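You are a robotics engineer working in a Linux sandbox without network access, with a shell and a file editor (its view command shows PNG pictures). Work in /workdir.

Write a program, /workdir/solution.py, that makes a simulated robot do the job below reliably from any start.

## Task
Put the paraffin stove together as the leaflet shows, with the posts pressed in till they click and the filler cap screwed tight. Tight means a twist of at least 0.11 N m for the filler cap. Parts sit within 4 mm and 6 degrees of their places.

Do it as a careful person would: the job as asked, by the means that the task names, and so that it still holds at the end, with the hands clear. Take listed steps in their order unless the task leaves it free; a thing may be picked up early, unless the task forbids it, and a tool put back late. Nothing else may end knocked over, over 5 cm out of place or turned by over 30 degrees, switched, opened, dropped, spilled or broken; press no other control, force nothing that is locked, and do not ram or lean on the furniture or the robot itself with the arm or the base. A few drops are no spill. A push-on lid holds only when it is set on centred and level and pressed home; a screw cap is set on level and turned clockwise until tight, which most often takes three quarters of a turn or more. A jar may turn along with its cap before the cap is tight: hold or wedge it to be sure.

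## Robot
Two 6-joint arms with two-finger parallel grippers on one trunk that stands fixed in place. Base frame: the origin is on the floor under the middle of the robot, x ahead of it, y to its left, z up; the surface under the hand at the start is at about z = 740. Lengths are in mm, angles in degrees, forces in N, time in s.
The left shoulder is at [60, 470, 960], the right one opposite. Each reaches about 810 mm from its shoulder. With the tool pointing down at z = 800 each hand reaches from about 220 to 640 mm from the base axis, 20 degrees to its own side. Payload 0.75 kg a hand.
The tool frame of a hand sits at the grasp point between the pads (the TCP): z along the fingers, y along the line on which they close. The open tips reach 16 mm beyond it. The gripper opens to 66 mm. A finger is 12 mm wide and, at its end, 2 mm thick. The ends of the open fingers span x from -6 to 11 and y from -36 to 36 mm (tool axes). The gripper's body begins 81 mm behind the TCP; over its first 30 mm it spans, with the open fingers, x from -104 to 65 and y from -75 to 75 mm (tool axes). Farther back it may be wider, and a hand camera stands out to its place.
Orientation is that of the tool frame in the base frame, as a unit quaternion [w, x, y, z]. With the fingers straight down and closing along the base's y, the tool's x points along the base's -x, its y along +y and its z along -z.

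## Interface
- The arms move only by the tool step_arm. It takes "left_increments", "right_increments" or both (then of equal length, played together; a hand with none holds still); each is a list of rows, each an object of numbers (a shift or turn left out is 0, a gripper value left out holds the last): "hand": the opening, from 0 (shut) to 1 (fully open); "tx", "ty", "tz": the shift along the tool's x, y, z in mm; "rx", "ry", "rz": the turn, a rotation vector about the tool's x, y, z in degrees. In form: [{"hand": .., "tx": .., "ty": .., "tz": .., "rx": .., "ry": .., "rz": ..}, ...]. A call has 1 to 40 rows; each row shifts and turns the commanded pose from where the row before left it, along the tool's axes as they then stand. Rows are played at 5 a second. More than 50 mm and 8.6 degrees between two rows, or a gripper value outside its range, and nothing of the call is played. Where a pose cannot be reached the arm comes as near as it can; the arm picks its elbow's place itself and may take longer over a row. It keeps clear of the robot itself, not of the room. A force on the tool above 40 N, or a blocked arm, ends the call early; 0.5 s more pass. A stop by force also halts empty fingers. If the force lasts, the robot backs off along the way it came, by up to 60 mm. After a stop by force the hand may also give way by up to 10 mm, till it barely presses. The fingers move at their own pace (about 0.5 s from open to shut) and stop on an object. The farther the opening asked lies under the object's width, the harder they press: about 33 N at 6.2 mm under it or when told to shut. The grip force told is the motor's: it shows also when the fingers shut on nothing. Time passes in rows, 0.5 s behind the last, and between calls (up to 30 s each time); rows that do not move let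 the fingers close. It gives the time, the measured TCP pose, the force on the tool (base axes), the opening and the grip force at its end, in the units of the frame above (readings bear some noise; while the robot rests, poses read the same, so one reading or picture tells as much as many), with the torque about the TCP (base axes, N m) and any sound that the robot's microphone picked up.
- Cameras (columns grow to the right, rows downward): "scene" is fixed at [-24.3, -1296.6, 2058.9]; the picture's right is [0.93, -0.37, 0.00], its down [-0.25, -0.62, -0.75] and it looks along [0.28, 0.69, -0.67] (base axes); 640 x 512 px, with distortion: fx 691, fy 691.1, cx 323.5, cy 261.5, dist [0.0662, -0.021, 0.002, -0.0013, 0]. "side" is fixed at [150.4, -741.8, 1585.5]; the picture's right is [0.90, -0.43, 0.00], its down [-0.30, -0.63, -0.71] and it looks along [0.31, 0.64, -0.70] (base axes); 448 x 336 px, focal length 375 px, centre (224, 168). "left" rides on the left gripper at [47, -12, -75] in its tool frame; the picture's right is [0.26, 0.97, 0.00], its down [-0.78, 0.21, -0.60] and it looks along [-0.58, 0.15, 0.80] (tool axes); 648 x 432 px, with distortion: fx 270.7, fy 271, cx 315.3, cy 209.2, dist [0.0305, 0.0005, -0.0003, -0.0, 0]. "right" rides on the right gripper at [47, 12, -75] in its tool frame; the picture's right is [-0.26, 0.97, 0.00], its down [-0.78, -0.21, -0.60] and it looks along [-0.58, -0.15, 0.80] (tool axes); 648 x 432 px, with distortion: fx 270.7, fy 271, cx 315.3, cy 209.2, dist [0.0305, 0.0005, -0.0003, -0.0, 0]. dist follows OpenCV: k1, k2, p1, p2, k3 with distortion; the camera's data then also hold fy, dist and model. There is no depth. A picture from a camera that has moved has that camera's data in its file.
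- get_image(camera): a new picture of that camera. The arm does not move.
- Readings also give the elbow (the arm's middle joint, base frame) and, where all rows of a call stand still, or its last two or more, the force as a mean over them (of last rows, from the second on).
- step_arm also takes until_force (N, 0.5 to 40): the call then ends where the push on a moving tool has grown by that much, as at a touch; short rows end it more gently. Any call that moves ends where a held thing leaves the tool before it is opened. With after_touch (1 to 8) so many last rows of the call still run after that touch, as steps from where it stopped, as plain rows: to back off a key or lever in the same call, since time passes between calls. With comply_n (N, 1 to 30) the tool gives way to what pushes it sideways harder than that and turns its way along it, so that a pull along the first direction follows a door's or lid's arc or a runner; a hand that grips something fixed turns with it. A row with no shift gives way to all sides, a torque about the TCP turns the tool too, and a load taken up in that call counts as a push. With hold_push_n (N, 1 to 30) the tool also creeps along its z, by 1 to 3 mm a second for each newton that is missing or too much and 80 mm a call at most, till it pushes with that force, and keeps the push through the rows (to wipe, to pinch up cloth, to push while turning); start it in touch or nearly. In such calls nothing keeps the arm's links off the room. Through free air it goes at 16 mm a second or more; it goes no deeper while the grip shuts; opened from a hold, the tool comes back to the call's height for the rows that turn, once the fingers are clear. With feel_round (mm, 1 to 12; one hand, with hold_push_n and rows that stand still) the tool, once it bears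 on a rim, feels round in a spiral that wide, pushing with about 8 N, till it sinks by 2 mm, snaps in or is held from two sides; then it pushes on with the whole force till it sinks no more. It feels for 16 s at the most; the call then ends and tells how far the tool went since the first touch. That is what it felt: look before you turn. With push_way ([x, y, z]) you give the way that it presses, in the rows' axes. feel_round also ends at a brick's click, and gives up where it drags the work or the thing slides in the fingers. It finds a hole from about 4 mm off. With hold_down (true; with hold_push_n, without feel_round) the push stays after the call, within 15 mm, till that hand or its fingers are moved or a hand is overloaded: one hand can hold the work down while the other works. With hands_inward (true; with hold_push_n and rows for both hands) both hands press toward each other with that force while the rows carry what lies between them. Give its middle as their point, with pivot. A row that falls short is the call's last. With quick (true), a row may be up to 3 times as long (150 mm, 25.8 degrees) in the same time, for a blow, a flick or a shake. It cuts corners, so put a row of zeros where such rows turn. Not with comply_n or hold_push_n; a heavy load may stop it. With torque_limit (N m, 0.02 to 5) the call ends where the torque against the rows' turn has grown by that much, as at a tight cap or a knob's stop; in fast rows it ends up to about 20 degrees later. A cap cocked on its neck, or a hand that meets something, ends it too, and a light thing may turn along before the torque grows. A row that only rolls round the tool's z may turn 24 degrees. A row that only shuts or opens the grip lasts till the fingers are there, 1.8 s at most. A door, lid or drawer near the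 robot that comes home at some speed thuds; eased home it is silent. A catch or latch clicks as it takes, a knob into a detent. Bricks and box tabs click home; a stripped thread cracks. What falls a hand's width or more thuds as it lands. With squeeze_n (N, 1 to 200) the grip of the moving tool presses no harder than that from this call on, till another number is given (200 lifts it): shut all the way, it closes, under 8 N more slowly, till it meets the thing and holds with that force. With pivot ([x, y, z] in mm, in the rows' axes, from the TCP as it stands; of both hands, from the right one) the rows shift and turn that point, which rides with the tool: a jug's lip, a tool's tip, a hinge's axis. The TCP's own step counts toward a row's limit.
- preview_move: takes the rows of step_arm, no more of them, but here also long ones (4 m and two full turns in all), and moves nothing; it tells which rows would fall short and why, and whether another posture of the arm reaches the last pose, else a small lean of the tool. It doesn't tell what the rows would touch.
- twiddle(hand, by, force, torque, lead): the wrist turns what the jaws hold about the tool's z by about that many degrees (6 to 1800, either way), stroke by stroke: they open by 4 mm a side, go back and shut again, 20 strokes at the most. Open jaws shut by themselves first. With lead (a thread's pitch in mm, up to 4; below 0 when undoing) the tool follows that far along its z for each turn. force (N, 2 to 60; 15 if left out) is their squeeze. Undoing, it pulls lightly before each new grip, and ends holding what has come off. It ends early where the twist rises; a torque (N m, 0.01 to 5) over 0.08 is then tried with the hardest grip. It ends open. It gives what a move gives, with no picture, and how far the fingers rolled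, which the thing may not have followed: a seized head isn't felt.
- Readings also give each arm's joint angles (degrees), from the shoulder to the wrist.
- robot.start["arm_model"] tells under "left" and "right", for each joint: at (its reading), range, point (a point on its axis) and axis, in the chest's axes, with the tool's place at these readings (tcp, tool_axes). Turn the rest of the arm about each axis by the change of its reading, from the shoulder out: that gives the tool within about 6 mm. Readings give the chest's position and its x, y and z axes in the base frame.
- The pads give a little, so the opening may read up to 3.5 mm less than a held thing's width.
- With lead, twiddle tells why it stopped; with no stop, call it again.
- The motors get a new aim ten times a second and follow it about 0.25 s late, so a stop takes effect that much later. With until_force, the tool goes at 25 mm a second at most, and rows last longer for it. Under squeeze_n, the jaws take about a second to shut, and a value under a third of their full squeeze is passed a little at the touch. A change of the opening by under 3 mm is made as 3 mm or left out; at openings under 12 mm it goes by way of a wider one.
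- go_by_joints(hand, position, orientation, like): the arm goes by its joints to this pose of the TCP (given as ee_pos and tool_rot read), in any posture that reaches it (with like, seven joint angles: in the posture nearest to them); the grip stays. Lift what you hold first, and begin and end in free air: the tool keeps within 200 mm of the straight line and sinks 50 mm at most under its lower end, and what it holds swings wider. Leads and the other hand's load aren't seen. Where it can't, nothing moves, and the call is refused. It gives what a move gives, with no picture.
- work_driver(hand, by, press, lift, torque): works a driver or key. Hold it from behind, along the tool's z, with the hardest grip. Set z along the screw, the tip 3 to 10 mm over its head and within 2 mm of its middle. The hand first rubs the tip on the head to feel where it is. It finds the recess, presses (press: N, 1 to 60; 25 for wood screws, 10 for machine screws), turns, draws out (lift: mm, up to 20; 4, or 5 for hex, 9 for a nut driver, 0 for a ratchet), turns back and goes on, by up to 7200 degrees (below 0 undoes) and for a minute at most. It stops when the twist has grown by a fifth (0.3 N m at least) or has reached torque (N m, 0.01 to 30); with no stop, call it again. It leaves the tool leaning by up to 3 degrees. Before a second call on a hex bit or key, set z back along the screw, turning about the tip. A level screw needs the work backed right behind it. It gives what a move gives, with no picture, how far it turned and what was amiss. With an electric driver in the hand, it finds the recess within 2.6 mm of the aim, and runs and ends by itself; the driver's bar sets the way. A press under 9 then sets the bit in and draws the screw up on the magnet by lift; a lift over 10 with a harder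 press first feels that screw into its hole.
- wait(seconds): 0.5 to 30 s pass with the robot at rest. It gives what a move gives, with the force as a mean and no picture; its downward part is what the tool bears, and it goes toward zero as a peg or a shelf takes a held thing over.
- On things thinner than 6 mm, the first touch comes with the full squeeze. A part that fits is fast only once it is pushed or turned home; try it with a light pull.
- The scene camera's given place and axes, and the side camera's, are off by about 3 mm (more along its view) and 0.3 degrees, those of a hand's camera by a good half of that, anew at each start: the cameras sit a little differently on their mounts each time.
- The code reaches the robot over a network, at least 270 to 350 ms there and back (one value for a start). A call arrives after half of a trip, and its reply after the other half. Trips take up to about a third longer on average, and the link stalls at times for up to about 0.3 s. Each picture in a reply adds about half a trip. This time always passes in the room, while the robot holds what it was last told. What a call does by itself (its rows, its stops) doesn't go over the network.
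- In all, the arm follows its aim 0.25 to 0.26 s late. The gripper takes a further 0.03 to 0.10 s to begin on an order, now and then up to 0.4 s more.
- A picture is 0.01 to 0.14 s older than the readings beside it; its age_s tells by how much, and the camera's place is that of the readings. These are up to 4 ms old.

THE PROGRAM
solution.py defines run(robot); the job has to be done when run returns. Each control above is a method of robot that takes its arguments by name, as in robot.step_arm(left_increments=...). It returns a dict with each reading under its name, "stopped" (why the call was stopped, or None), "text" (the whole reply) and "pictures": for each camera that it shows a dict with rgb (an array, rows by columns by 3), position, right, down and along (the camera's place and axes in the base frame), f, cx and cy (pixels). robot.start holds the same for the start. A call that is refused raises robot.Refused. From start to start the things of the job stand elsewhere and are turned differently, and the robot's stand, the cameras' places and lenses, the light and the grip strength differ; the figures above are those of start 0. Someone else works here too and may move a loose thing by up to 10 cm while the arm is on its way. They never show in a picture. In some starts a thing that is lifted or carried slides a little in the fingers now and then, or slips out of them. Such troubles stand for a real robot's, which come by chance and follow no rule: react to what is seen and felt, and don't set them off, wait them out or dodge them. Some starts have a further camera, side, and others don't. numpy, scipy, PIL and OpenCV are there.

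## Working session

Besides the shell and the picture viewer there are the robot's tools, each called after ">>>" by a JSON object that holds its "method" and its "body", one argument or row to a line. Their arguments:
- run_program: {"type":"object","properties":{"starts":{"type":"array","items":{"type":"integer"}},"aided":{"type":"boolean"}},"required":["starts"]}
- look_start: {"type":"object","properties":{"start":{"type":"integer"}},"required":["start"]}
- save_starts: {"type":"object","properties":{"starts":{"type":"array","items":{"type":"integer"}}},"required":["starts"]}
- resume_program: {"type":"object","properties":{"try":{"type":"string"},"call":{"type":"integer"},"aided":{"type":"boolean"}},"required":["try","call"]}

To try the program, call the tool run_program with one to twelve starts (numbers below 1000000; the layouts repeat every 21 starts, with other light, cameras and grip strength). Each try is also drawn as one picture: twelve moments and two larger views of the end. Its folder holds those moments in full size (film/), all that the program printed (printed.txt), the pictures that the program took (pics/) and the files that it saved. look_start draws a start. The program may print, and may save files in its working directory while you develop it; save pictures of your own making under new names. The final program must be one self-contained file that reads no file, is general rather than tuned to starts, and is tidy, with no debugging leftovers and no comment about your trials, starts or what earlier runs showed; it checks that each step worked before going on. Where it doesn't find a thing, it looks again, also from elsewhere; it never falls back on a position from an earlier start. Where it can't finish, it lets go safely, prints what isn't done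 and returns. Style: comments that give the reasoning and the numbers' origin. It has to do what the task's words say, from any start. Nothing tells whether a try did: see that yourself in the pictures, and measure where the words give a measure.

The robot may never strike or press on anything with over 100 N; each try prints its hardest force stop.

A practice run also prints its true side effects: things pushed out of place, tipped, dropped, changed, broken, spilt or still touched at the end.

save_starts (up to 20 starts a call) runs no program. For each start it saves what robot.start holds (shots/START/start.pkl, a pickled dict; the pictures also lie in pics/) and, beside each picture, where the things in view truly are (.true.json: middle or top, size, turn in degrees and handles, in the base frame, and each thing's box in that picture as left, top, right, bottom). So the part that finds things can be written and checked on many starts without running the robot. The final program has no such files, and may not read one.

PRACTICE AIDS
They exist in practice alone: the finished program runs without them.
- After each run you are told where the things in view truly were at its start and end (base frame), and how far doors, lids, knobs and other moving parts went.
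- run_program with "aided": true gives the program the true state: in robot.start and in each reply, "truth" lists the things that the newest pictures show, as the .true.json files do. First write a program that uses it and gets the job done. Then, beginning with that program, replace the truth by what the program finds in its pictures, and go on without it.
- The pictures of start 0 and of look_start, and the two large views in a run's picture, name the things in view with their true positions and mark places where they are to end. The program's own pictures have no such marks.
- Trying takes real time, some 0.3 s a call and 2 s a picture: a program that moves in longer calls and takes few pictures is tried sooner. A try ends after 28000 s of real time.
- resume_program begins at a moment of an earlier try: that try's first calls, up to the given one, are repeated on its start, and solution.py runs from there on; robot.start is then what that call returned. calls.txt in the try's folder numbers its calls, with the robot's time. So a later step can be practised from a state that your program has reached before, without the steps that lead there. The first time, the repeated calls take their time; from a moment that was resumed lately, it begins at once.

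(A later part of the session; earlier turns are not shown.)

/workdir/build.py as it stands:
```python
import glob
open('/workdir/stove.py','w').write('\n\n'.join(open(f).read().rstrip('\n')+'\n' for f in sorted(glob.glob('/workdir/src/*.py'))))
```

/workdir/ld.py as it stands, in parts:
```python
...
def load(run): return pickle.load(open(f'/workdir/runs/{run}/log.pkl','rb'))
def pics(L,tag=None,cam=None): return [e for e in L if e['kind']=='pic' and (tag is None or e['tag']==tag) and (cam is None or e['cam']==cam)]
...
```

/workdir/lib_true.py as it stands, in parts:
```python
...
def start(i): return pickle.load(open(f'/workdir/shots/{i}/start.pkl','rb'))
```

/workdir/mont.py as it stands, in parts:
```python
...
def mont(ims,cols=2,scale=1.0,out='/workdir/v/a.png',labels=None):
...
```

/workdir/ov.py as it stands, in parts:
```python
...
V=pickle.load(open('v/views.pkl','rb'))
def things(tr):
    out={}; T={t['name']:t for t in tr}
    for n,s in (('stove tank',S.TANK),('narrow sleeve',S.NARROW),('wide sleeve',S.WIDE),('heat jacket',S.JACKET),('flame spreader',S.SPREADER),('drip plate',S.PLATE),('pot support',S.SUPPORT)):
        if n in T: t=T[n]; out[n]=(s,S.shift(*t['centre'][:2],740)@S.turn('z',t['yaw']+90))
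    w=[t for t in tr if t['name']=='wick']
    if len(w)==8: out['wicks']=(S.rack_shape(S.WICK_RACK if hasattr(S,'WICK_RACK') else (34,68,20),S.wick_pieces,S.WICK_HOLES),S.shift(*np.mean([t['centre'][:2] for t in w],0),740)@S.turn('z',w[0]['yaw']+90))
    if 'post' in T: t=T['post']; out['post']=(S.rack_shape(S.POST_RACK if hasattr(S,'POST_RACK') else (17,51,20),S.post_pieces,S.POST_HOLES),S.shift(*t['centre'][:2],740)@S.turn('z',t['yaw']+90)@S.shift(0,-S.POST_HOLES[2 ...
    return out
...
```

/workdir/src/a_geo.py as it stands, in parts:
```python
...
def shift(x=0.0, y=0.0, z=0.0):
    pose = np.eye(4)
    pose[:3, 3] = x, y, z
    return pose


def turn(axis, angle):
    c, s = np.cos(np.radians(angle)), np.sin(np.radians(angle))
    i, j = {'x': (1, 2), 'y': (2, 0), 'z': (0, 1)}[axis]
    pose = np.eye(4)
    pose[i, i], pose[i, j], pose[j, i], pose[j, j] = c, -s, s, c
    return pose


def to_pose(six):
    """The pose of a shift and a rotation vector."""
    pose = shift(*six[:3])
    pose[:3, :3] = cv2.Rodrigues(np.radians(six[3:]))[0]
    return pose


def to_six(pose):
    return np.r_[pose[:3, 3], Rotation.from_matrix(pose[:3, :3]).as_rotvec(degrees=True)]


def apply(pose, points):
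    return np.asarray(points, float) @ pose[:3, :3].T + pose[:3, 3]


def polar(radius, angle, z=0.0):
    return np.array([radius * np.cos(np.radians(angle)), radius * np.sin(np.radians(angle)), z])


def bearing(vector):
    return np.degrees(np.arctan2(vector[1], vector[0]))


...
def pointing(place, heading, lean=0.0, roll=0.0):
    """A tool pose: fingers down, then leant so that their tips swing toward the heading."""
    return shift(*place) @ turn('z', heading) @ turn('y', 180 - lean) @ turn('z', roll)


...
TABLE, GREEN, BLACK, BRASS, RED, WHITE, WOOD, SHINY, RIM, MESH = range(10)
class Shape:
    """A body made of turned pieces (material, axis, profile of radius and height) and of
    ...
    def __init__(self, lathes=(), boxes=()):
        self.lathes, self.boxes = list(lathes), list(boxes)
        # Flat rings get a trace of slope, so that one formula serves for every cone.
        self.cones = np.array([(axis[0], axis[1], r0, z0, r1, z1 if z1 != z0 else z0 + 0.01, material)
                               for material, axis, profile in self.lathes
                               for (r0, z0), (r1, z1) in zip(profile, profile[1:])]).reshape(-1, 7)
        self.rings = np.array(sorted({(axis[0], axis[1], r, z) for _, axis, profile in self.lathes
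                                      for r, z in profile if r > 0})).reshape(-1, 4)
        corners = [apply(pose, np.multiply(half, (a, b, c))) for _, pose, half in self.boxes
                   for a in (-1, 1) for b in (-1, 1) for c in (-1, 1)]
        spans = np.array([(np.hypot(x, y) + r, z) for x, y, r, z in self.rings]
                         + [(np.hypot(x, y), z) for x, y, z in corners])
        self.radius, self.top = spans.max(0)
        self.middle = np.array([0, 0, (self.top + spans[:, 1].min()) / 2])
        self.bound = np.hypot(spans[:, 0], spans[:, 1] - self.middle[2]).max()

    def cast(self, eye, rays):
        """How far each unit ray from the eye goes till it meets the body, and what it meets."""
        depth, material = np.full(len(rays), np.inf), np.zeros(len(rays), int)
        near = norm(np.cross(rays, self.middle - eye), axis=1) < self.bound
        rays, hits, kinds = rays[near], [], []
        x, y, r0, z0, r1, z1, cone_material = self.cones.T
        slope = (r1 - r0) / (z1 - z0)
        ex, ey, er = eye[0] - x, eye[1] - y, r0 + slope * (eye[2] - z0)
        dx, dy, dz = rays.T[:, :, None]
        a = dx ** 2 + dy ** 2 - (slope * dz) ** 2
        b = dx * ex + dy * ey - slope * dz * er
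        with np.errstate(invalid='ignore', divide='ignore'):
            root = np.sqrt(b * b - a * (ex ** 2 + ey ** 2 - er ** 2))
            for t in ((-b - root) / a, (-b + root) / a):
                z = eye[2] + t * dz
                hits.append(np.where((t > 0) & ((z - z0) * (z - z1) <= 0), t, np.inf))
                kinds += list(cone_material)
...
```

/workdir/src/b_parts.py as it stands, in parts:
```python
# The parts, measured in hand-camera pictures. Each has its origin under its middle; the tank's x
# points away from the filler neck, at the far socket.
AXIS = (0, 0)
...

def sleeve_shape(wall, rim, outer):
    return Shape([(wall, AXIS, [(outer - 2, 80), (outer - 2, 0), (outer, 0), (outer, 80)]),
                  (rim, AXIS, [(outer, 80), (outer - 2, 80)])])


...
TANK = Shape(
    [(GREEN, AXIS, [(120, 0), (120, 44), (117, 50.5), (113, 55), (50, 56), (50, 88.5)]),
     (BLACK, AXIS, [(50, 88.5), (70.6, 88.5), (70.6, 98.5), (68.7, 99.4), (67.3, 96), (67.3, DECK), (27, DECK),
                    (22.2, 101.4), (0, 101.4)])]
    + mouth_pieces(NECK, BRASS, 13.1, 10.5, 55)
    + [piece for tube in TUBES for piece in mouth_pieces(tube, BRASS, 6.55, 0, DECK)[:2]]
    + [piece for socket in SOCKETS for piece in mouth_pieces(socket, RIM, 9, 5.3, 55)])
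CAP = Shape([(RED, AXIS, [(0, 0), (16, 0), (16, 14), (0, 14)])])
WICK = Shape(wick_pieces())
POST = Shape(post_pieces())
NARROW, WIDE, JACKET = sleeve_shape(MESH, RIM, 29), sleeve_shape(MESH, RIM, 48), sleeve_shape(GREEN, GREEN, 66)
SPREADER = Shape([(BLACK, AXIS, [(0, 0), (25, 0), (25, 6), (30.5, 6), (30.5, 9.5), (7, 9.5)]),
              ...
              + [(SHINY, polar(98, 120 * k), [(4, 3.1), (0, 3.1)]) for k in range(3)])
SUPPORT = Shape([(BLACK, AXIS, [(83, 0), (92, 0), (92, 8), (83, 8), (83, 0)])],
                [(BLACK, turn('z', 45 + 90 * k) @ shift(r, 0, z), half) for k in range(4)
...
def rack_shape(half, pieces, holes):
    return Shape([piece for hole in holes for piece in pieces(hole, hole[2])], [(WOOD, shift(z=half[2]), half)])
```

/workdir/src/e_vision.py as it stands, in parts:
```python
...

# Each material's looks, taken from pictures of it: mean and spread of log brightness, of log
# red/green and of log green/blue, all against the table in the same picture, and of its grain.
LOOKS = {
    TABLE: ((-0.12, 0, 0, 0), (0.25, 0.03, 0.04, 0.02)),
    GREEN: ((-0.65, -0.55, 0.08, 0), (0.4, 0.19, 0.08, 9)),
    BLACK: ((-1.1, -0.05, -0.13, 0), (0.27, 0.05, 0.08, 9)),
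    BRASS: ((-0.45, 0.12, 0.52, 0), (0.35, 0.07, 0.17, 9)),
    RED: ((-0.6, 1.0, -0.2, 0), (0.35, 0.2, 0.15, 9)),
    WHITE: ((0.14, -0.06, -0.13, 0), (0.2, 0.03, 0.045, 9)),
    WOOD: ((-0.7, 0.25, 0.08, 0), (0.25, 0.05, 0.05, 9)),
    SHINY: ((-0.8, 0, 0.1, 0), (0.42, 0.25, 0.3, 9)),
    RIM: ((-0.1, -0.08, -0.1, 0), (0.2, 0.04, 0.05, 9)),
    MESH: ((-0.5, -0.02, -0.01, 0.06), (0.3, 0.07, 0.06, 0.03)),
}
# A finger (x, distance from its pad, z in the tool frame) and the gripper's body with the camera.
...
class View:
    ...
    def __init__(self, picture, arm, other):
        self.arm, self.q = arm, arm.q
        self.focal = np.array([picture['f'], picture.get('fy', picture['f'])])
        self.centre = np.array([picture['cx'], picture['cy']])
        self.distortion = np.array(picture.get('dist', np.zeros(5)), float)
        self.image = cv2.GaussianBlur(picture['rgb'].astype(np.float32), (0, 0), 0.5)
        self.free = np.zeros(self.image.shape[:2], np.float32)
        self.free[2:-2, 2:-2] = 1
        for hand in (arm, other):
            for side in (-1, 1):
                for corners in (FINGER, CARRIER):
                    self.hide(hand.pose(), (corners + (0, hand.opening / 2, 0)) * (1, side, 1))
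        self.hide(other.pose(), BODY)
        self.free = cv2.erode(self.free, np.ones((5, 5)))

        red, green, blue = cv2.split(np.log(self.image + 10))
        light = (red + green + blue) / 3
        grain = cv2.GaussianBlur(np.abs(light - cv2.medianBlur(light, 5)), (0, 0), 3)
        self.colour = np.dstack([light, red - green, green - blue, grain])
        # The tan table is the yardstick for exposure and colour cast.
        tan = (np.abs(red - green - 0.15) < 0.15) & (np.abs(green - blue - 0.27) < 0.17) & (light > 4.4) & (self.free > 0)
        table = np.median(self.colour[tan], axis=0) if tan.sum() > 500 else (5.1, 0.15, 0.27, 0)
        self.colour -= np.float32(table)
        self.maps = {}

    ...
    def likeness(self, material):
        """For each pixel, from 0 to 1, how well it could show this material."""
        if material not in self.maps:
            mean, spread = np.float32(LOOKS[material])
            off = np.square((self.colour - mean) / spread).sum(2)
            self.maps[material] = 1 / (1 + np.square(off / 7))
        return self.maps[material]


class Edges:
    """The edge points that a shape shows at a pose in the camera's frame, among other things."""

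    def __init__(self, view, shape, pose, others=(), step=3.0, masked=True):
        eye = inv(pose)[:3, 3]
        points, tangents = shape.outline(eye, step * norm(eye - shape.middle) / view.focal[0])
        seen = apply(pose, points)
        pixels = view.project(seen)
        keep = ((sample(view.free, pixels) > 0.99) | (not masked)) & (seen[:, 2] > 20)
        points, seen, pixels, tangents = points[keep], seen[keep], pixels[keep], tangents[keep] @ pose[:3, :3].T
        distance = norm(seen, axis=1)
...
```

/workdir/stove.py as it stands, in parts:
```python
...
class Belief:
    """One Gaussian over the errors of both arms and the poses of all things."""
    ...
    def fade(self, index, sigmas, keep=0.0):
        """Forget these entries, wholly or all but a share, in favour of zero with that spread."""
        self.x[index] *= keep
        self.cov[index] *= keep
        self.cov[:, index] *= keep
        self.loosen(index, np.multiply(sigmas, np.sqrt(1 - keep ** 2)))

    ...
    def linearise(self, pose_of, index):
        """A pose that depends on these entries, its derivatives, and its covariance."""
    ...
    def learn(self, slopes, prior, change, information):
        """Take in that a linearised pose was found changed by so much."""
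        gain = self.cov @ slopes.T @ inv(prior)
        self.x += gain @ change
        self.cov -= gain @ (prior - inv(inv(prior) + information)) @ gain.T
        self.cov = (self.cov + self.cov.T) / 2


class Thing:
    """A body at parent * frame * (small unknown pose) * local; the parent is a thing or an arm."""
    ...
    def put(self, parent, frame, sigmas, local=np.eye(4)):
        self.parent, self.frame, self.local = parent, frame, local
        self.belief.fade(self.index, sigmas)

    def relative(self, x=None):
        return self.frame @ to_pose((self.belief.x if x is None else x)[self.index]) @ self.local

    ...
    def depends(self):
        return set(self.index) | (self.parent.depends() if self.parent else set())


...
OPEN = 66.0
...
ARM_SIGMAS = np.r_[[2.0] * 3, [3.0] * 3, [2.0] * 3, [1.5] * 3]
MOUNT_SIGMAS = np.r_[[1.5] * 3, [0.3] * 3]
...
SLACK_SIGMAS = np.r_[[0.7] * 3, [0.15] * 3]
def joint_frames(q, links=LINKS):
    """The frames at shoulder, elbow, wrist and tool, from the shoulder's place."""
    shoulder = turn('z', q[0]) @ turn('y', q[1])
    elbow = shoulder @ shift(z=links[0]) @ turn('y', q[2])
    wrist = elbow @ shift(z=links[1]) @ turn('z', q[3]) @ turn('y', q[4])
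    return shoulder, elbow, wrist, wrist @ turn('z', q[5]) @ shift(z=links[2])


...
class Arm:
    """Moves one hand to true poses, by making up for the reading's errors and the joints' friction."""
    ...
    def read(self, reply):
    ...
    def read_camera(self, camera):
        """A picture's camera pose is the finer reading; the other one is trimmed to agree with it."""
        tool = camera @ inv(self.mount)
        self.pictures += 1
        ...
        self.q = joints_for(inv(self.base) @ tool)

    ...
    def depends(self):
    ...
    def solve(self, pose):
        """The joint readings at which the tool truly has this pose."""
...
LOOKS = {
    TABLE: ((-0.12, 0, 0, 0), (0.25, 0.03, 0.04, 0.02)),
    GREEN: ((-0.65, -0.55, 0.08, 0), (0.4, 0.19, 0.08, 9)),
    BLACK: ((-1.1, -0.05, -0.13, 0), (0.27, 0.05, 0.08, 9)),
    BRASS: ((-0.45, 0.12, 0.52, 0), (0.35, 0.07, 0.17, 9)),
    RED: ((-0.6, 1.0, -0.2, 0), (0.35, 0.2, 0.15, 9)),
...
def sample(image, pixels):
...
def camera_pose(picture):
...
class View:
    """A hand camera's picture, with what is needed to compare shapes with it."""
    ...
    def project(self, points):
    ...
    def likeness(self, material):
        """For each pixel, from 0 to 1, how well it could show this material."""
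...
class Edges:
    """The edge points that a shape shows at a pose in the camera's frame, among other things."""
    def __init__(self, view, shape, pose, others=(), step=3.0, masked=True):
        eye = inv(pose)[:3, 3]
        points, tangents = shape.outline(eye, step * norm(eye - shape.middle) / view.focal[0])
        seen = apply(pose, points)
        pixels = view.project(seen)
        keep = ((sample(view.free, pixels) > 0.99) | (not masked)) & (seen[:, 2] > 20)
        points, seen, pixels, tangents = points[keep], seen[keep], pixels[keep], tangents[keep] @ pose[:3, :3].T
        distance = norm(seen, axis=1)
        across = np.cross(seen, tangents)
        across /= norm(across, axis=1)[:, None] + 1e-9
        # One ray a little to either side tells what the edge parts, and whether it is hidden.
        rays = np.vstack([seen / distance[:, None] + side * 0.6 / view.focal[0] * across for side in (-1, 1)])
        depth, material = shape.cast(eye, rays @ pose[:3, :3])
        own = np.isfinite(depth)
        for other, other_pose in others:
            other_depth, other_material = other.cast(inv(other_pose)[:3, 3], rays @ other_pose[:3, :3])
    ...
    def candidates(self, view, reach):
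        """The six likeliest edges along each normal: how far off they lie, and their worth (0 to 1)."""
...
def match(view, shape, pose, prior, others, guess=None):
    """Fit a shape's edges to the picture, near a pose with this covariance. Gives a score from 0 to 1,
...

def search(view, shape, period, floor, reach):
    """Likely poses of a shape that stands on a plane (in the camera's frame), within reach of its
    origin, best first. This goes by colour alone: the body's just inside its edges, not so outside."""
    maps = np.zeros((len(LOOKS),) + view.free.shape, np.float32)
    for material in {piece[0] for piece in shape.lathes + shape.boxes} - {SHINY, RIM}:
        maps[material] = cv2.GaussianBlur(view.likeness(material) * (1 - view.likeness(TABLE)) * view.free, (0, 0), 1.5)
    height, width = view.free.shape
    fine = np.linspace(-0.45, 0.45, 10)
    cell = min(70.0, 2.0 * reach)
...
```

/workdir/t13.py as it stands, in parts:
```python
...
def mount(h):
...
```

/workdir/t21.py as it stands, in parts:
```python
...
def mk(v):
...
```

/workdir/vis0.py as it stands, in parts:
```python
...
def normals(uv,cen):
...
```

View /workdir/v/a.png

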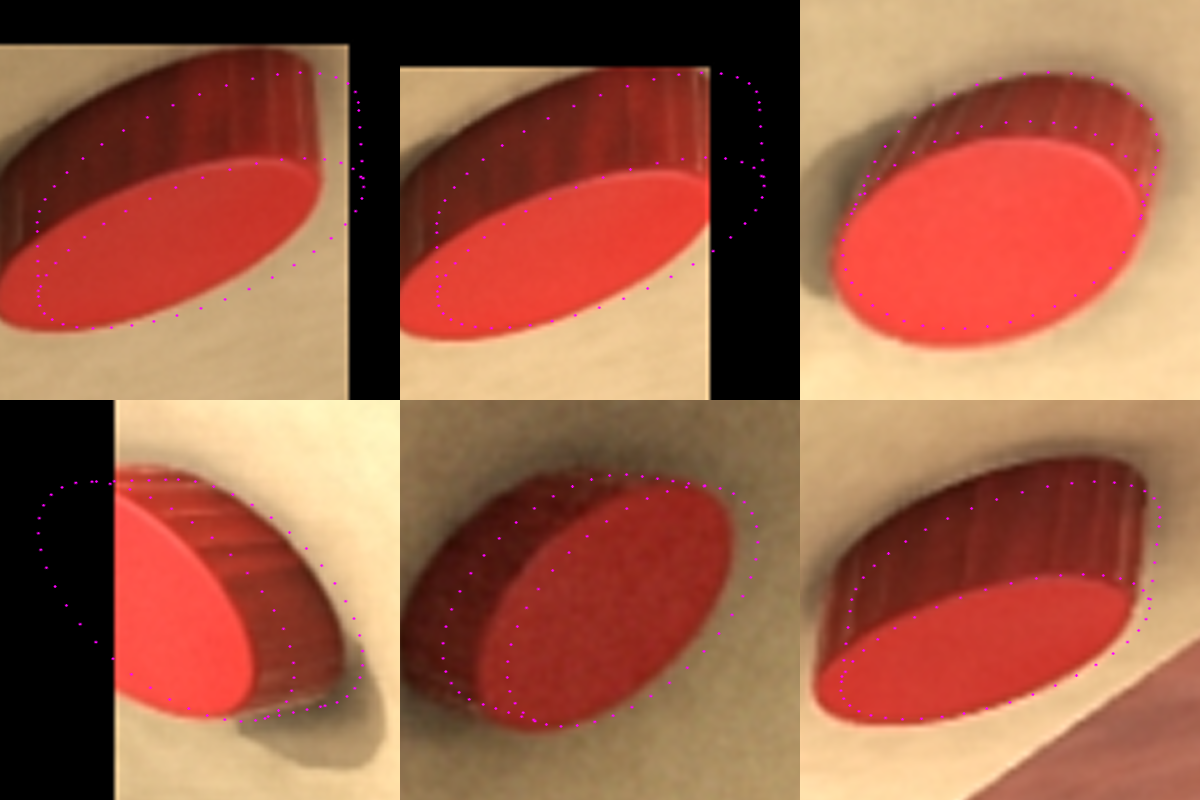

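```bash
cd /workdir && cat >> src/d_arm.py <<'E'

    # -- moving

    def lag(self, q, way):
        """How far the joints rest from their command after moving this way (-1, 0 or 1 each): sag
        and friction, both growing with the levers (m) of the arm's weight; fitted to free moves."""
        shoulder, elbow, wrist, tool = joint_frames(q)
        at_elbow, at_wrist, at_tool = (frame[:3, 3] @ polar(1e-3, q[0]) for frame in (elbow, wrist, tool))
        hand = np.cross(tool[:3, 3] - wrist[:3, 3], (0, 0, -1e-3))
        upper = 0.35 * at_elbow + 0.5 * at_wrist + 0.15 * at_tool
        sag = np.array([0, 0.05 + 3.36 * upper, 1.57 * (0.7 * at_wrist + 0.3 * at_tool - at_elbow),
                        4.6 * hand @ elbow[:3, 2], 1.1 * hand @ wrist[:3, 1], 0])
        friction = np.array([0.11, 0.47 + 1.78 * upper, 0.4, 0.12, 0.2, 0.19])
        return sag - way * friction + self.drag[0] + way * self.drag[1]

    def jump(self, pose):
        """Go by the joints. As this command is absolute, the rows after it start from a known pose."""
        q = self.solve(pose)
        command = q - self.lag(q, 0)
        aim = self.base @ joint_frames(command)[-1]
        x, y, z, w = Rotation.from_matrix(aim[:3, :3]).as_quat()
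        self.read(self.robot.go_by_joints(hand=self.name, position=list(aim[:3, 3]), orientation=[w, x, y, z]))
        self.command = command

    def send(self, commands, widths=(), **options):
        """Play commanded joint vectors, one a row, with the openings (mm) of the first rows."""
        rows, before = [], joint_frames(self.command)[-1]
        for q, width in zip(commands, list(widths) + [None] * len(commands)):
            after = joint_frames(q)[-1]
            step = to_six(inv(before) @ after)
            count = int(np.ceil(max(norm(step[:3]) / 48, norm(step[3:]) / 8.4, 1e-9)))
            stations = [before @ to_pose(step * k / count) for k in range(count + 1)]
            for a, b in zip(stations, stations[1:]):
                rows.append(dict(zip(('tx', 'ty', 'tz', 'rx', 'ry', 'rz'), map(float, to_six(inv(a) @ b)))))
                if width is not None:
                    rows[-1]['hand'] = float(np.clip(width / OPEN, 0, 1))
            before = after
        for first in range(0, len(rows), 40):
            reply = self.robot.step_arm(**{self.name + '_increments': rows[first:first + 40]}, **options)
            self.read(reply)
            if reply['stopped']:
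                self.command = self.q
                return reply
        self.command = commands[-1]
        return reply

    def follow(self, path, width=None, free=True, **options):
        """Lead the joints along a path. Each command runs ahead by the friction; the last one takes
        that lead back, since a joint creeps on as long as it is left under tension."""
        commands, before, way = [], self.q, np.zeros(6)
        pace = np.clip(np.abs(np.subtract(path, self.q)).max(0) / 0.05, 0, 1)
        for q in path:
            way = np.where(np.abs(q - before) > 1e-4, np.sign(q - before) * pace, way)
            commands.append(q - self.lag(q, way))
            before = q
        commands += [commands[-1]] * 2 + [path[-1] - self.lag(path[-1], 0)]
        reply = self.send(commands, [width], **options)
        if free and not reply['stopped']:
            miss = np.clip(self.q - path[-1], -0.8, 0.8)
            self.drag += 0.4 * miss, 0.12 * miss * way
        return reply

    def route(self, poses, speed):
        """Joint vectors through these poses at up to so many mm a row, in arcs about the shoulder,
        easing in at the start and out at the end."""
        def unroll(pose):
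            heading = self.heading(pose[:3, 3])
            return heading, turn('z', -heading) @ inv(self.base) @ pose

        stops = [unroll(pose) for pose in [self.pose()] + list(poses)]
        legs = [(b[0] - a[0], to_six(inv(a[1]) @ b[1])) for a, b in zip(stops, stops[1:])]
        # A degree counts as 10 mm at the shoulder and as 5 mm at the tool.
        marks = np.cumsum([0] + [max(np.hypot(10 * swing, norm(step[:3])), 5 * norm(step[3:]), 1e-6) for swing, step in legs])
        count = int(np.ceil(1.5 * marks[-1] / speed))
        share = np.arange(1, count + 1) / count
        path = []
        for mark in marks[-1] * share ** 2 * (3 - 2 * share):
            leg = min(np.searchsorted(marks, mark), len(legs)) - 1
            part = (mark - marks[leg]) / (marks[leg + 1] - marks[leg])
            (heading, start), (swing, step) = stops[leg], legs[leg]
            path.append(self.solve(self.base @ turn('z', heading + part * swing) @ start @ to_pose(part * step)))
        return path

    def move(self, *poses, speed=36, **options):
        return self.follow(self.route(poses, speed), **options)

    def settle(self, pose, within=0.6, tries=4):
        """Correct until the tool is that near to the pose (mm; a degree counts as 2 mm)."""
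        for _ in range(tries):
            miss = to_six(inv(pose) @ self.pose())
            if np.hypot(norm(miss[:3]), 2 * norm(miss[3:])) < within:
                break
            self.move(pose)

    def grip(self, width, rows=4, **options):
        return self.send([self.command] * rows, [width], **options)
E
python3 - <<'E'
s=open('/workdir/src/a_geo.py').read()
s=s.replace("""        self.bound = np.hypot(spans[:, 0], spans[:, 1] - self.middle[2]).max()
""","""        self.bound = np.hypot(spans[:, 0], spans[:, 1] - self.middle[2]).max()

    def core(self):
        \"\"\"What of it looks the same however it is turned, if anything does.\"\"\"
        lathes = [piece for piece in self.lathes if norm(piece[1][:2]) == 0]
        return Shape(lathes) if lathes and all(piece[0] != WOOD for piece in self.boxes) else None

    def gap(self, points):
        \"\"\"How far each point keeps from the body, taken as solid down to the ground.\"\"\"
        x, y, r, z = self.rings.T
        beside = [np.hypot(points[:, :1] - x, points[:, 1:2] - y) - r]
        above = [points[:, 2:] - z]
        for _, pose, half in self.boxes:
            outside = np.abs(apply(inv(pose), points)) - half
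            beside.append(outside[:, :2].max(1, keepdims=True))
            above.append(points[:, 2:] - pose[2, 3] - half[2])
        return np.maximum(np.hstack(beside), np.hstack(above)).min(1)
""")
open('/workdir/src/a_geo.py','w').write(s)
s=open('/workdir/src/b_parts.py').read()
s=s.replace('''def sleeve_shape(wall, rim, outer):
    return Shape([(wall, AXIS, [(outer - 2, 80), (outer - 2, 0), (outer, 0), (outer, 80)]),
                  (rim, AXIS, [(outer, 80), (outer - 2, 80)])])
''','''def sleeve_shape(outer):
    """Perforated sheet between two beads."""
    wall = outer - 1.2
    return Shape([(MESH, AXIS, [(outer - 2, 80), (outer - 2, 0), (outer, 0), (outer, 2), (wall, 3), (wall, 77), (outer, 78), (outer, 80)]),
                  (RIM, AXIS, [(outer, 80), (outer - 2, 80)])])
''')
s=s.replace("NARROW, WIDE, JACKET = sleeve_shape(MESH, RIM, 29), sleeve_shape(MESH, RIM, 48), sleeve_shape(GREEN, GREEN, 66)","NARROW, WIDE = sleeve_shape(29), sleeve_shape(48)\nJACKET = Shape([(GREEN, AXIS, [(64, 0), (66, 0), (66, 80), (64, 80), (64, 0)])])")
s=s.replace("[(0, 0), (16, 0), (16, 14), (0, 14)]","[(0, 0), (16.5, 0), (16.5, 15), (0, 15)]")
s=s.replace("[(120, 0), (120, 44), (117, 50.5), (113, 55)","[(119.5, 0), (119.5, 44), (116.7, 50.3), (112.7, 54.7)")
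s=s.replace("[(83, 0), (92, 0), (92, 8), (83, 8), (83, 0)]","[(83.5, 0), (91.7, 0), (91.7, 8), (83.5, 8), (83.5, 0)]")
open('/workdir/src/b_parts.py','w').write(s)
s=open('/workdir/src/e_vision.py').read()
a=s.index('def search(')
s=s[:a]+'''def best_turn(view, shape, pose, period):
    """The pose turned about its own axis to where the most edges meet."""
    def merit(angle):
        edges = Edges(view, shape, pose @ turn('z', angle))
        if not len(edges.points):
            return 0
        offsets, worth = edges.candidates(view, 3)
        return ((worth / (1 + (offsets / 1.5) ** 2)).max(1) - 0.2).sum()

    return pose @ turn('z', max(np.arange(0, period, 2.5), key=merit))


def search(view, shape, period, floor, reach):
    """Likely poses of a shape that stands on a plane (in the camera's frame), within reach of its
    origin, best first. This goes by colour alone: the body's just inside its edges, not so outside."""
    maps = np.zeros((len(LOOKS),) + view.free.shape, np.float32)
    for material in {piece[0] for piece in shape.lathes + shape.boxes} - {SHINY, RIM}:
        maps[material] = cv2.GaussianBlur(view.likeness(material) * (1 - view.likeness(TABLE)) * view.free, (0, 0), 1.5)
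    anything = maps.max(0) > 0.5
    height, width = view.free.shape
    cell = 70.0
    fine = np.linspace(-0.45, 0.45, 10) * cell
    moves = np.array([(a, b, 0) for a in fine for b in fine])
    cells = np.arange(-round(reach / cell), round(reach / cell) + 1) * cell
    found = []
    for x, y in ((x, y) for x in cells for y in cells if np.hypot(x, y) < reach + cell / 2):
        here = floor @ shift(x, y)
        middle = apply(here, shape.middle)
        size = view.focal[0] * (shape.bound + cell / 2) / max(middle[2], 1)
        (left, top), (right, bottom) = np.int32([view.project(middle) - size, view.project(middle) + size]).clip(0)
        if middle[2] < 60 or norm(middle) > 600 or anything[top:bottom, left:right].sum() < 60:
            continue
        for yaw in np.arange(0, max(period, 1), 12):
            pose = here @ turn('z', yaw)
            edges = Edges(view, shape, pose, step=9, masked=False)
            telling = (edges.material[0] != edges.material[1]) & ~np.isin(edges.material[0], (SHINY, RIM))
            if telling.sum() < 6:
                continue
            pixels = view.project(apply(pose, edges.points[telling]) + (moves @ floor[:3, :3].T)[:, None])
            like = []
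            for side in (-2.5, 3.5):
                u, v = np.int32(pixels + side * edges.normals[telling] + 0.5).transpose(2, 0, 1)
                u, v = u.clip(0, width - 1), v.clip(0, height - 1)
                like.append(maps[edges.material[0, telling], v, u])
            shown = view.free[v, u]
            merit = ((like[0] - like[1]) * shown).sum(1) / (shown.sum(1) + 0.3 * telling.sum() + 1)
            found.append((merit.max(), here @ shift(*moves[merit.argmax()]) @ turn('z', yaw)))
    return sorted(found, key=lambda entry: -entry[0])
'''
s=s.replace("""        keep = ((sample(view.free, pixels) > 0.99) | (not masked)) & (seen[:, 2] > 20)
""","""        keep = ((sample(view.free, pixels) > 0.99) | (not masked)) & (seen[:, 2] > 20)
        self.share = keep.mean()
""")
open('/workdir/src/e_vision.py','w').write(s)
E
cat > src/f_bench.py <<'E'
# ---------------------------------------------------------------- the bench: looking and getting about

TABLE_HEIGHT = 740.0
STANDING = np.array([10, 10, 0.3, 0.1, 0.1, 10])


class Bench:
    """Both arms and all things, with the means to find things and to keep clear of them."""

    def __init__(self, robot):
        self.robot, self.belief = robot, Belief()
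        self.left, self.right = (Arm(robot, self.belief, name) for name in ('left', 'right'))
        self.table = Thing(self.belief, 'table')
        self.table.put(None, shift(z=TABLE_HEIGHT), (0, 0, 2, 0.1, 0.1, 0))
        self.things = []
        self.tank = self.new('tank', TANK, 360)

    def new(self, name, shape, period=0):
        self.things.append(Thing(self.belief, name, shape, period))
        return self.things[-1]

    def known(self, but=()):
        return [thing for thing in self.things if thing.parent and thing not in but]

    def other(self, arm):
        return self.right if arm is self.left else self.left

    def photo(self, arm):
        picture = self.robot.get_image(camera=arm.name)['pictures'][arm.name]
        arm.read_camera(camera_pose(picture))
        return View(picture, arm, self.other(arm))

    def compare(self, view, thing, guess=None):
        """Match a thing near where it is believed to be: the score, and what Belief.learn takes."""
        index = view.arm.depends() | set(view.arm.mount_errors) | thing.depends()
        pose, slopes, prior = self.belief.linearise(lambda x: inv(view.pose(x)) @ thing.pose(x), index)
        prior = prior + np.diag([0.1, 0.1, 0.1, 0.03, 0.03, 0.03]) ** 2
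        others = [(other.shape, inv(view.pose()) @ other.pose()) for other in self.known([thing])]
        score, change, information = match(view, thing.shape, pose, prior, others,
                                           None if guess is None else to_six(inv(pose) @ guess))
        return score, (slopes, prior, change, information)

    def track(self, view, thing, need=0.3, guess=None):
        score, lesson = self.compare(view, thing, guess)
        if score >= need:
            self.belief.learn(*lesson)
        return score >= need

    def spot(self, view, thing, around, reach, spread=1.0):
        """Search the table round a place. Gives the score and the pose (camera frame) of the best find."""
        floor = inv(view.pose()) @ self.table.pose() @ shift(around[0], around[1])
        core = thing.shape.core()
        others = [(other.shape, inv(view.pose()) @ other.pose()) for other in self.known([thing])]
        prior = np.diag([8, 8, 1.5 * spread, 0.4 * spread, 0.4 * spread, 8]) ** 2
        best = 0.0, None
        for merit, pose in search(view, core or thing.shape, 0 if core else thing.period, floor, reach)[:3]:
            if merit < 0.15:
                break
            score, change, _ = match(view, core or thing.shape, pose, prior, others)
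            if score > best[0]:
                best = score, pose @ to_pose(change)
        return best

    def stand(self, view, thing, pose, spread=1.0):
        """Believe that a thing stands on the table about where it was spotted."""
        if thing.period and thing.shape.core():
            pose = best_turn(view, thing.shape, pose, thing.period)
        on_table = inv(self.table.pose()) @ view.pose() @ pose
        thing.put(self.table, shift(*on_table[:2, 3]) @ turn('z', bearing(on_table[:, 0])), STANDING * (spread, spread, 1, 1, 1, 1))
        return self.track(view, thing, guess=pose)

    # -- calibration

    def viewpoint(self, arm, target, heading, lean, distance, roll=0.0, row=14.0):
        """A tool pose whose camera has the target so far ahead, so many degrees in from the tool's z:
        between and before the fingers."""
        pose = pointing((0, 0, 0), heading, lean, roll)
        ray = np.array([-np.sin(np.radians(row)), 0.07 * arm.side, np.cos(np.radians(row))])
        return shift(*(target - apply(pose, arm.mount[:3, 3] + distance * ray / norm(ray)))) @ pose

    def sight_tank(self, view):
        """While an arm's errors are still large, the tank is searched for round where it should show."""
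        score, pose = self.spot(view, self.tank, self.tank.pose()[:2, 3], 120, spread=8)
        if score < 0.3:
            return None
        believed = inv(pose) @ inv(view.pose()) @ self.tank.pose()
        pose = pose @ turn('z', bearing(believed[:, 0]))
        return pose if self.track(view, self.tank, guess=pose) else None

    def refit(self, sightings):
        """The first fits were linearised far from the truth, so they are done again from here."""
        self.tank.put(self.table, self.tank.relative(), STANDING)
        self.belief.fade(self.table.index, (0, 0, 2, 0.1, 0.1, 0))
        for arm in (self.left, self.right):
            offsets = self.belief.x[arm.errors[:6]]
            self.belief.fade(arm.errors, ARM_SIGMAS)
            self.belief.fade(arm.mount_errors, MOUNT_SIGMAS)
            self.belief.x[arm.errors[:6]] = offsets
        for view, pose in sightings:
            self.belief.fade(view.arm.slack, SLACK_SIGMAS)
            self.track(view, self.tank, guess=pose)
        for arm in (self.left, self.right):
            self.belief.fade(arm.slack, SLACK_SIGMAS)
E
python3 build.py; cat > t25.py <<'E'
import stove as S,numpy as np,time,sys
from ld import *
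np.set_printoptions(precision=2,suppress=True,linewidth=200)
class FR: pass
for run in ('009_start0','009_start3','009_start7'):
    L=load(run); r=FR(); r.start=L[0]['r']; B=S.Bench(r); tr={t['name']:t for t in r.start['truth']}
    def view(e):
        arm=B.left if e['cam']=='left' else B.right
        for a in(B.left,B.right): a.read(e['state'])
        r.get_image=lambda camera:e['r']; return B.photo(arm)
    E={h:pics(L,'tank',h) for h in('left','right')}; sight=[]; t=time.time()
    for e in E['left'][::4][:6]+E['right'][::4][:6]:
        v=view(e)
        if not B.tank.parent:
            sc,p=B.spot(v,B.tank,(500,0),400,8); print('first',sc,B.stand(v,B.tank,p,6),S.to_six(B.tank.pose())); p=S.inv(v.pose())@B.tank.pose()
        else: p=B.sight_tank(v)
        if p is None: print('miss'); continue
        sight.append((v,p))
    print(S.to_six(B.tank.pose()),time.time()-t); B.refit(sight); print(S.to_six(B.tank.pose()),tr['stove tank']['centre'],tr['stove tank']['yaw']+90)
    for a in(B.left,B.right): print(B.belief.x[a.errors],B.belief.x[a.mount_errors])
    out=[]
    for e in E['left'][1::4]+E['right'][1::4]:
        sc,l=B.compare(view(e),B.tank); out.append([sc,*l[2]])
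    print('test',np.min(out,0)[0],np.sqrt(np.mean(np.square(out),0)))
    th={'drip plate':B.new('p',S.PLATE,120),'wicks':B.new('w',S.rack_shape(S.WICK_RACK,S.wick_pieces,S.WICK_HOLES),180),'post':B.new('po',S.rack_shape(S.POST_RACK,S.post_pieces,S.POST_HOLES),180),'heat jacket':B.new('j',S.JACKET),'wide sleeve':B.new('ws',S.WIDE),'narrow sleeve':B.new('n',S.NARROW),'flame spreader':B.new('s',S.SPREADER),'pot support':B.new('su',S.SUPPORT,90)}
    for n,T in th.items():
        v=view(pics(L,n)[0]); t=time.time(); sc,p=B.spot(v,T,(480,0),600); ok=p is not None and B.stand(v,T,p)
        tt=tr.get(n,tr['wick']); c=np.mean([w['centre'] for w in r.start['truth'] if w['name']=='wick'],0) if n=='wicks' else tt['centre']
        print(n,'%.2f'%sc,ok,ok and S.to_six(T.pose())[[0,1,2,5]],np.array(c)[:2],tt['yaw']+90,'%.1fs'%(time.time()-t))
E
python3 t25.py
```

```text
first 0.410771818024109 True [506.52  54.74 740.08  -0.01   0.01  -2.9 ]
[498.15  39.96 740.4   -0.01   0.07  -4.12] 5.102952003479004
[499.01  38.97 740.    -0.02   0.08  -4.33] [494.0, 38.0, 790.0] -4.0
[-1.66  0.79 -0.84  4.68 -1.45  2.03 -0.27  0.35  0.56 -0.02 -0.15 -0.2 ] [ 1.01  0.33  0.64 -0.06  0.32  0.2 ]
[ 0.82  0.45 -0.77 -2.15 -1.15  0.25  0.4   0.63 -0.39  0.    0.17  0.15] [ 0.12 -0.23 -0.45 -0.    0.   -0.  ]
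test 0.37783208038336463 [0.46 0.42 0.15 0.47 0.03 0.06 0.04]
drip plate 0.60 True [372.51 309.14 740.54   1.15] [366. 308.] 1.0 0.5s
wicks 0.55 True [587.21 269.15 740.16  -5.31] [581.5  268.12] -6.0 4.8s
post 0.47 True [628.24 435.33 740.48  -3.53] [622. 465.] -5.0 1.3s
heat jacket 0.51 True [ 550.89 -173.73  740.08    0.04] [ 544. -176.] 0.0 0.4s
wide sleeve 0.00 False False [ 548. -320.] 14.0 0.1s
narrow sleeve 0.55 True [ 392.05 -159.37  740.29    0.09] [ 385. -161.] -4.0 0.2s
flame spreader 0.45 True [297.88 -79.34 740.3   -0.02] [292. -81.] 5.0 0.2s
pot support 0.66 True [ 365.01 -332.62  740.68   87.95] [ 359. -334.] -2.0 0.6s
first 0.5846732376406237 True [515.6   16.25 740.01   0.    -0.    -1.38]
miss
[519.06  19.48 739.84   0.03   0.     1.4 ] 5.162031173706055
[518.89  19.38 739.79   0.04   0.01   1.39] [519.0, 25.0, 790.0] 2.0
[-0.01  0.03 -0.38 -1.6  -0.58 -3.53  0.24  0.16 -0.01  0.   -0.08  0.05] [-0.37  0.4   0.29  0.06  0.02  0.03]
[-0.49  0.    0.05 -0.37  1.24  2.3  -0.13 -0.03  0.4   0.    0.08  0.01] [-0.6   0.7   0.81 -0.14 -0.04 -0.  ]
test 0.3494924154113789 [0.43 0.18 0.17 0.16 0.03 0.03 0.03]
drip plate 0.58 True [409.43 335.   740.27  -0.52] [407. 339.] 0.0 0.4s
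wicks 0.38 True [614.83 271.85 740.16  12.97] [620.5 245. ] 14.0 6.4s
post 0.53 True [615.59 414.33 740.44 147.86] [630. 449.] -31.0 1.5s
heat jacket 0.51 True [ 562.61 -194.82  739.82    0.01] [ 564. -189.] -5.0 0.3s
wide sleeve 0.00 False False [ 565. -340.] -2.0 0.1s
narrow sleeve 0.64 True [316.48 -61.37 739.96  -0.  ] [317. -59.] -1.0 0.3s
flame spreader 0.50 True [ 350.5  -158.23  739.87   -0.02] [ 352. -155.] 6.0 0.2s
pot support 0.62 True [ 352.21 -316.54  740.41    5.43] [ 356. -313.] 6.0 0.7s
first 0.3411703807428533 True [511.32  33.2  740.09   0.01  -0.     3.  ]
[516.95  36.02 739.8   -0.03   0.03   3.72] 5.020007371902466
[517.01  35.74 739.74  -0.04   0.04   3.73] [513.0, 39.0, 790.0] 4.0
[ 0.1   0.26 -0.31 -0.92 -1.15 -0.75  0.56  0.22 -0.34 -0.    0.14 -0.01] [ 0.7  -0.29 -0.46 -0.23  0.12  0.06]
[-1.04  0.07 -0.07  1.8  -0.53  1.59  0.14 -1.01  0.3   0.   -0.14  0.09] [ 0.64  0.87  0.87 -0.23  0.04  0.  ]
test 0.2603424463909176 [0.41 0.27 0.19 0.26 0.03 0.04 0.03]
drip plate 0.56 True [397.47 367.04 740.   111.16] [392. 369.] -8.0 0.5s
wicks 0.55 True [612.42 262.35 739.66   5.19] [607.38 265.75] 5.0 6.4s
post 0.49 True [621.48 419.21 739.73 162.98] [629. 455.] -15.0 1.6s
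heat jacket 0.51 True [ 570.28 -195.55  739.55   -0.05] [ 568. -192.] 0.0 0.3s
wide sleeve 0.00 False False [ 584. -339.] -7.0 0.1s
narrow sleeve 0.50 True [ 405.28 -191.34  740.01    0.04] [ 402. -189.] 20.0 0.3s
flame spreader 0.42 True [ 297.13 -142.83  740.04   -0.01] [ 293. -142.] -26.0 0.2s
pot support 0.61 True [ 362.61 -363.85  740.66    4.3 ] [ 362. -362.] 5.0 0.6s
```

```bash
cd /workdir && cat > t26.py <<'E'
from t21 import *
ims=[]
for i in (73,157,243):
    w=mk(V[i]); light=w.colour[...,0]
    g=cv2.GaussianBlur(np.abs(light-cv2.GaussianBlur(light,(0,0),2.5)),(0,0),3)
    # dots: strong in both directions
    gx=cv2.Sobel(light,cv2.CV_32F,1,0)/8; gy=cv2.Sobel(light,cv2.CV_32F,0,1)/8
    a,b,c=[cv2.GaussianBlur(x,(0,0),3.5) for x in(gx*gx,gy*gy,gx*gy)]
    lo=np.sqrt(np.maximum((a+b)/2-np.sqrt(((a-b)/2)**2+c*c),0))
    ims+=[np.ascontiguousarray(V[i].rgb[:260,:,::-1]),np.uint8(np.clip(lo[:260]/.04,0,1)*255)]
mont(ims,2)
E
python3 t26.py
```

```text
(no output)
```

View /workdir/v/a.png

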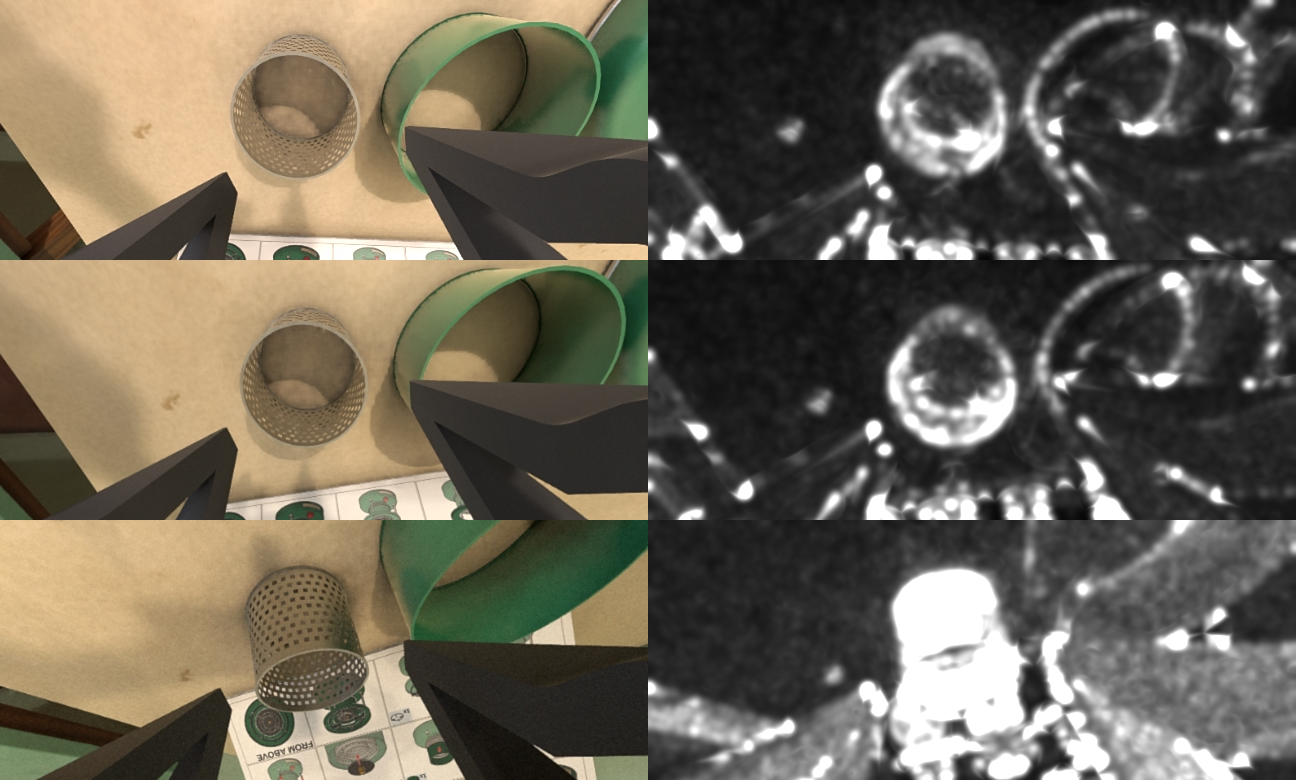

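```bash
cd /workdir && python3 - <<'E'
s=open('src/a_geo.py').read()
a=s.index('    def core(self):'); b=s.index('    def gap(self')
s=s[:a]+'''    def core(self):
        """A plainer shape to search for: a rack's block, or else what is round about the axis."""
        block = [piece for piece in self.boxes if piece[0] == WOOD]
        return Shape(boxes=block) if block else Shape(piece for piece in self.lathes if norm(piece[1][:2]) == 0)

'''+s[b:]
open('src/a_geo.py','w').write(s)
s=open('src/e_vision.py').read()
a=s.index('# Each material'); b=s.index('}',a)
s=s[:a]+'''# Each material's looks, taken from pictures of it: mean and spread of log brightness, of log
# red/green and of log green/blue, all against the table in the same picture.
LOOKS = {
    TABLE: ((-0.15, 0, 0), (0.28, 0.03, 0.04)),
    GREEN: ((-0.65, -0.55, 0.08), (0.4, 0.19, 0.08)),
    BLACK: ((-1.1, -0.05, -0.13), (0.27, 0.05, 0.08)),
    BRASS: ((-0.45, 0.12, 0.52), (0.35, 0.07, 0.17)),
    RED: ((-0.75, 0.95, -0.15), (0.4, 0.2, 0.12)),
    WHITE: ((0.14, -0.06, -0.13), (0.2, 0.03, 0.045)),
    WOOD: ((-0.7, 0.25, 0.08), (0.25, 0.05, 0.05)),
    SHINY: ((-0.8, 0, 0.1), (0.42, 0.25, 0.3)),
    RIM: ((-0.1, -0.08, -0.1), (0.2, 0.04, 0.05)),
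    MESH: ((-0.5, -0.02, -0.01), (0.28, 0.07, 0.06)),
'''+s[b:]
s=s.replace("""        grain = cv2.GaussianBlur(np.abs(light - cv2.medianBlur(light, 5)), (0, 0), 3)
        self.colour = np.dstack([light, red - green, green - blue, grain])""","""        self.colour = np.dstack([light, red - green, green - blue])""")
s=s.replace("(5.1, 0.15, 0.27, 0)","(5.1, 0.15, 0.27)")
s=s.replace('''        return self.maps[material]

''','''        return self.maps[material]

    def distinct(self, material):
        """Where this material shows and the table does not. Perforated steel mirrors the table, and
        is told from it by its holes: brightness that changes in every direction."""
        if material not in (MESH, RIM):
            return self.likeness(material) * (1 - self.likeness(TABLE)) * self.free
        down, right = np.gradient(self.colour[..., 0])
        a, b, c = (cv2.GaussianBlur(part, (0, 0), 2.5) for part in (right * right, down * down, right * down))
        grain = np.sqrt(np.maximum((a + b) / 2 - np.hypot((a - b) / 2, c), 0))
        return np.clip((grain - 0.01) / 0.02, 0, 1) * self.likeness(MESH) * self.free

''')
s=s.replace("""    for material in {piece[0] for piece in shape.lathes + shape.boxes} - {SHINY, RIM}:
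        maps[material] = cv2.GaussianBlur(view.likeness(material) * (1 - view.likeness(TABLE)) * view.free, (0, 0), 1.5)""","""    for material in {piece[0] for piece in shape.lathes + shape.boxes} - {SHINY}:
        maps[material] = cv2.GaussianBlur(view.distinct(material), (0, 0), 1.5)""")
s=s.replace("""            telling = (edges.material[0] != edges.material[1]) & ~np.isin(edges.material[0], (SHINY, RIM))""","""            telling = (edges.material[0] != edges.material[1]) & (edges.material[0] != SHINY) & (edges.material[1] != MESH)""")
s=s.replace("for side in (-2.5, 3.5):","for side in (-2.5, 5):")
s=s.replace("def search(view, shape, period, floor, reach):","def search(view, shape, floor, reach):")
s=s.replace("for yaw in np.arange(0, max(period, 1), 12):","for yaw in range(0, 180, 12) if shape.boxes else (0,):")
open('src/e_vision.py','w').write(s)
s=open('src/f_bench.py').read()
s=s.replace("search(view, core or thing.shape, 0 if core else thing.period, floor, reach)[:3]","search(view, core, floor, reach)[:4]").replace("match(view, core or thing.shape, pose","match(view, core, pose").replace("if thing.period and thing.shape.core():","if thing.period:")
open('src/f_bench.py','w').write(s)
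E
sed -i 's/S.WICK_HOLES),180)/S.WICK_HOLES))/; s/S.POST_HOLES),180)/S.POST_HOLES))/' t25.py
python3 build.py; python3 t25.py | grep -v "^\["
```

```text
first 0.41424510895978384 True [506.51  54.74 740.08  -0.01   0.01  -2.9 ]
test 0.37869111233445973 [0.46 0.42 0.16 0.47 0.03 0.06 0.04]
drip plate 0.61 True [372.45 309.15 740.53   1.15] [366. 308.] 1.0 0.5s
wicks 0.42 True [587.18 269.17 740.15 174.69] [581.5  268.12] -6.0 0.9s
post 0.38 True [621.98 431.88 740.15 172.93] [622. 465.] -5.0 0.6s
heat jacket 0.53 True [ 550.7  -174.04  740.12    0.06] [ 544. -176.] 0.0 0.3s
wide sleeve 0.52 True [ 555.63 -318.07  740.42    0.05] [ 548. -320.] 14.0 0.3s
narrow sleeve 0.57 True [ 392.02 -159.63  740.45    0.08] [ 385. -161.] -4.0 0.4s
flame spreader 0.46 True [297.88 -79.55 740.45  -0.02] [292. -81.] 5.0 0.2s
pot support 0.73 True [ 364.99 -332.79  740.86   87.98] [ 359. -334.] -2.0 0.5s
first 0.5877676518020213 True [515.52  16.28 740.01   0.    -0.    -1.38]
test 0.3564977437346379 [0.44 0.17 0.19 0.17 0.03 0.03 0.04]
drip plate 0.58 True [409.68 334.61 740.43  -0.51] [407. 339.] 0.0 0.4s
wicks 0.68 True [622.42 238.17 740.31  12.99] [620.5 245. ] 14.0 1.1s
post 0.36 True [615.51 413.86 740.58 147.9 ] [630. 449.] -31.0 0.7s
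heat jacket 0.52 True [ 562.24 -194.91  739.93   -0.01] [ 564. -189.] -5.0 0.3s
wide sleeve 0.50 True [ 561.49 -345.56  740.21   -0.04] [ 565. -340.] -2.0 0.2s
narrow sleeve 0.67 True [316.23 -61.79 740.21   0.01] [317. -59.] -1.0 0.4s
flame spreader 0.53 True [ 350.21 -158.6   740.15   -0.01] [ 352. -155.] 6.0 0.2s
pot support 0.68 True [ 351.92 -316.71  740.54    5.49] [ 356. -313.] 6.0 0.6s
first 0.3465552180039173 True [511.42  33.13 740.09   0.01  -0.     3.02]
test 0.262581459633604 [0.41 0.27 0.19 0.26 0.03 0.04 0.03]
drip plate 0.56 True [397.47 367.02 740.01 111.16] [392. 369.] -8.0 0.4s
wicks 0.63 True [612.4  262.36 739.68   5.2 ] [607.38 265.75] 5.0 1.1s
post 0.44 True [621.43 419.21 739.72 162.91] [629. 455.] -15.0 0.6s
heat jacket 0.52 True [ 570.32 -195.55  739.54   -0.06] [ 568. -192.] 0.0 0.3s
wide sleeve 0.48 True [ 585.84 -342.82  740.08   -0.17] [ 584. -339.] -7.0 0.4s
narrow sleeve 0.53 True [ 405.47 -191.33  740.14    0.04] [ 402. -189.] 20.0 0.3s
flame spreader 0.43 True [ 297.29 -142.77  740.16   -0.01] [ 293. -142.] -26.0 0.2s
pot support 0.66 True [ 362.84 -363.87  740.7     4.3 ] [ 362. -362.] 5.0 0.6s
```

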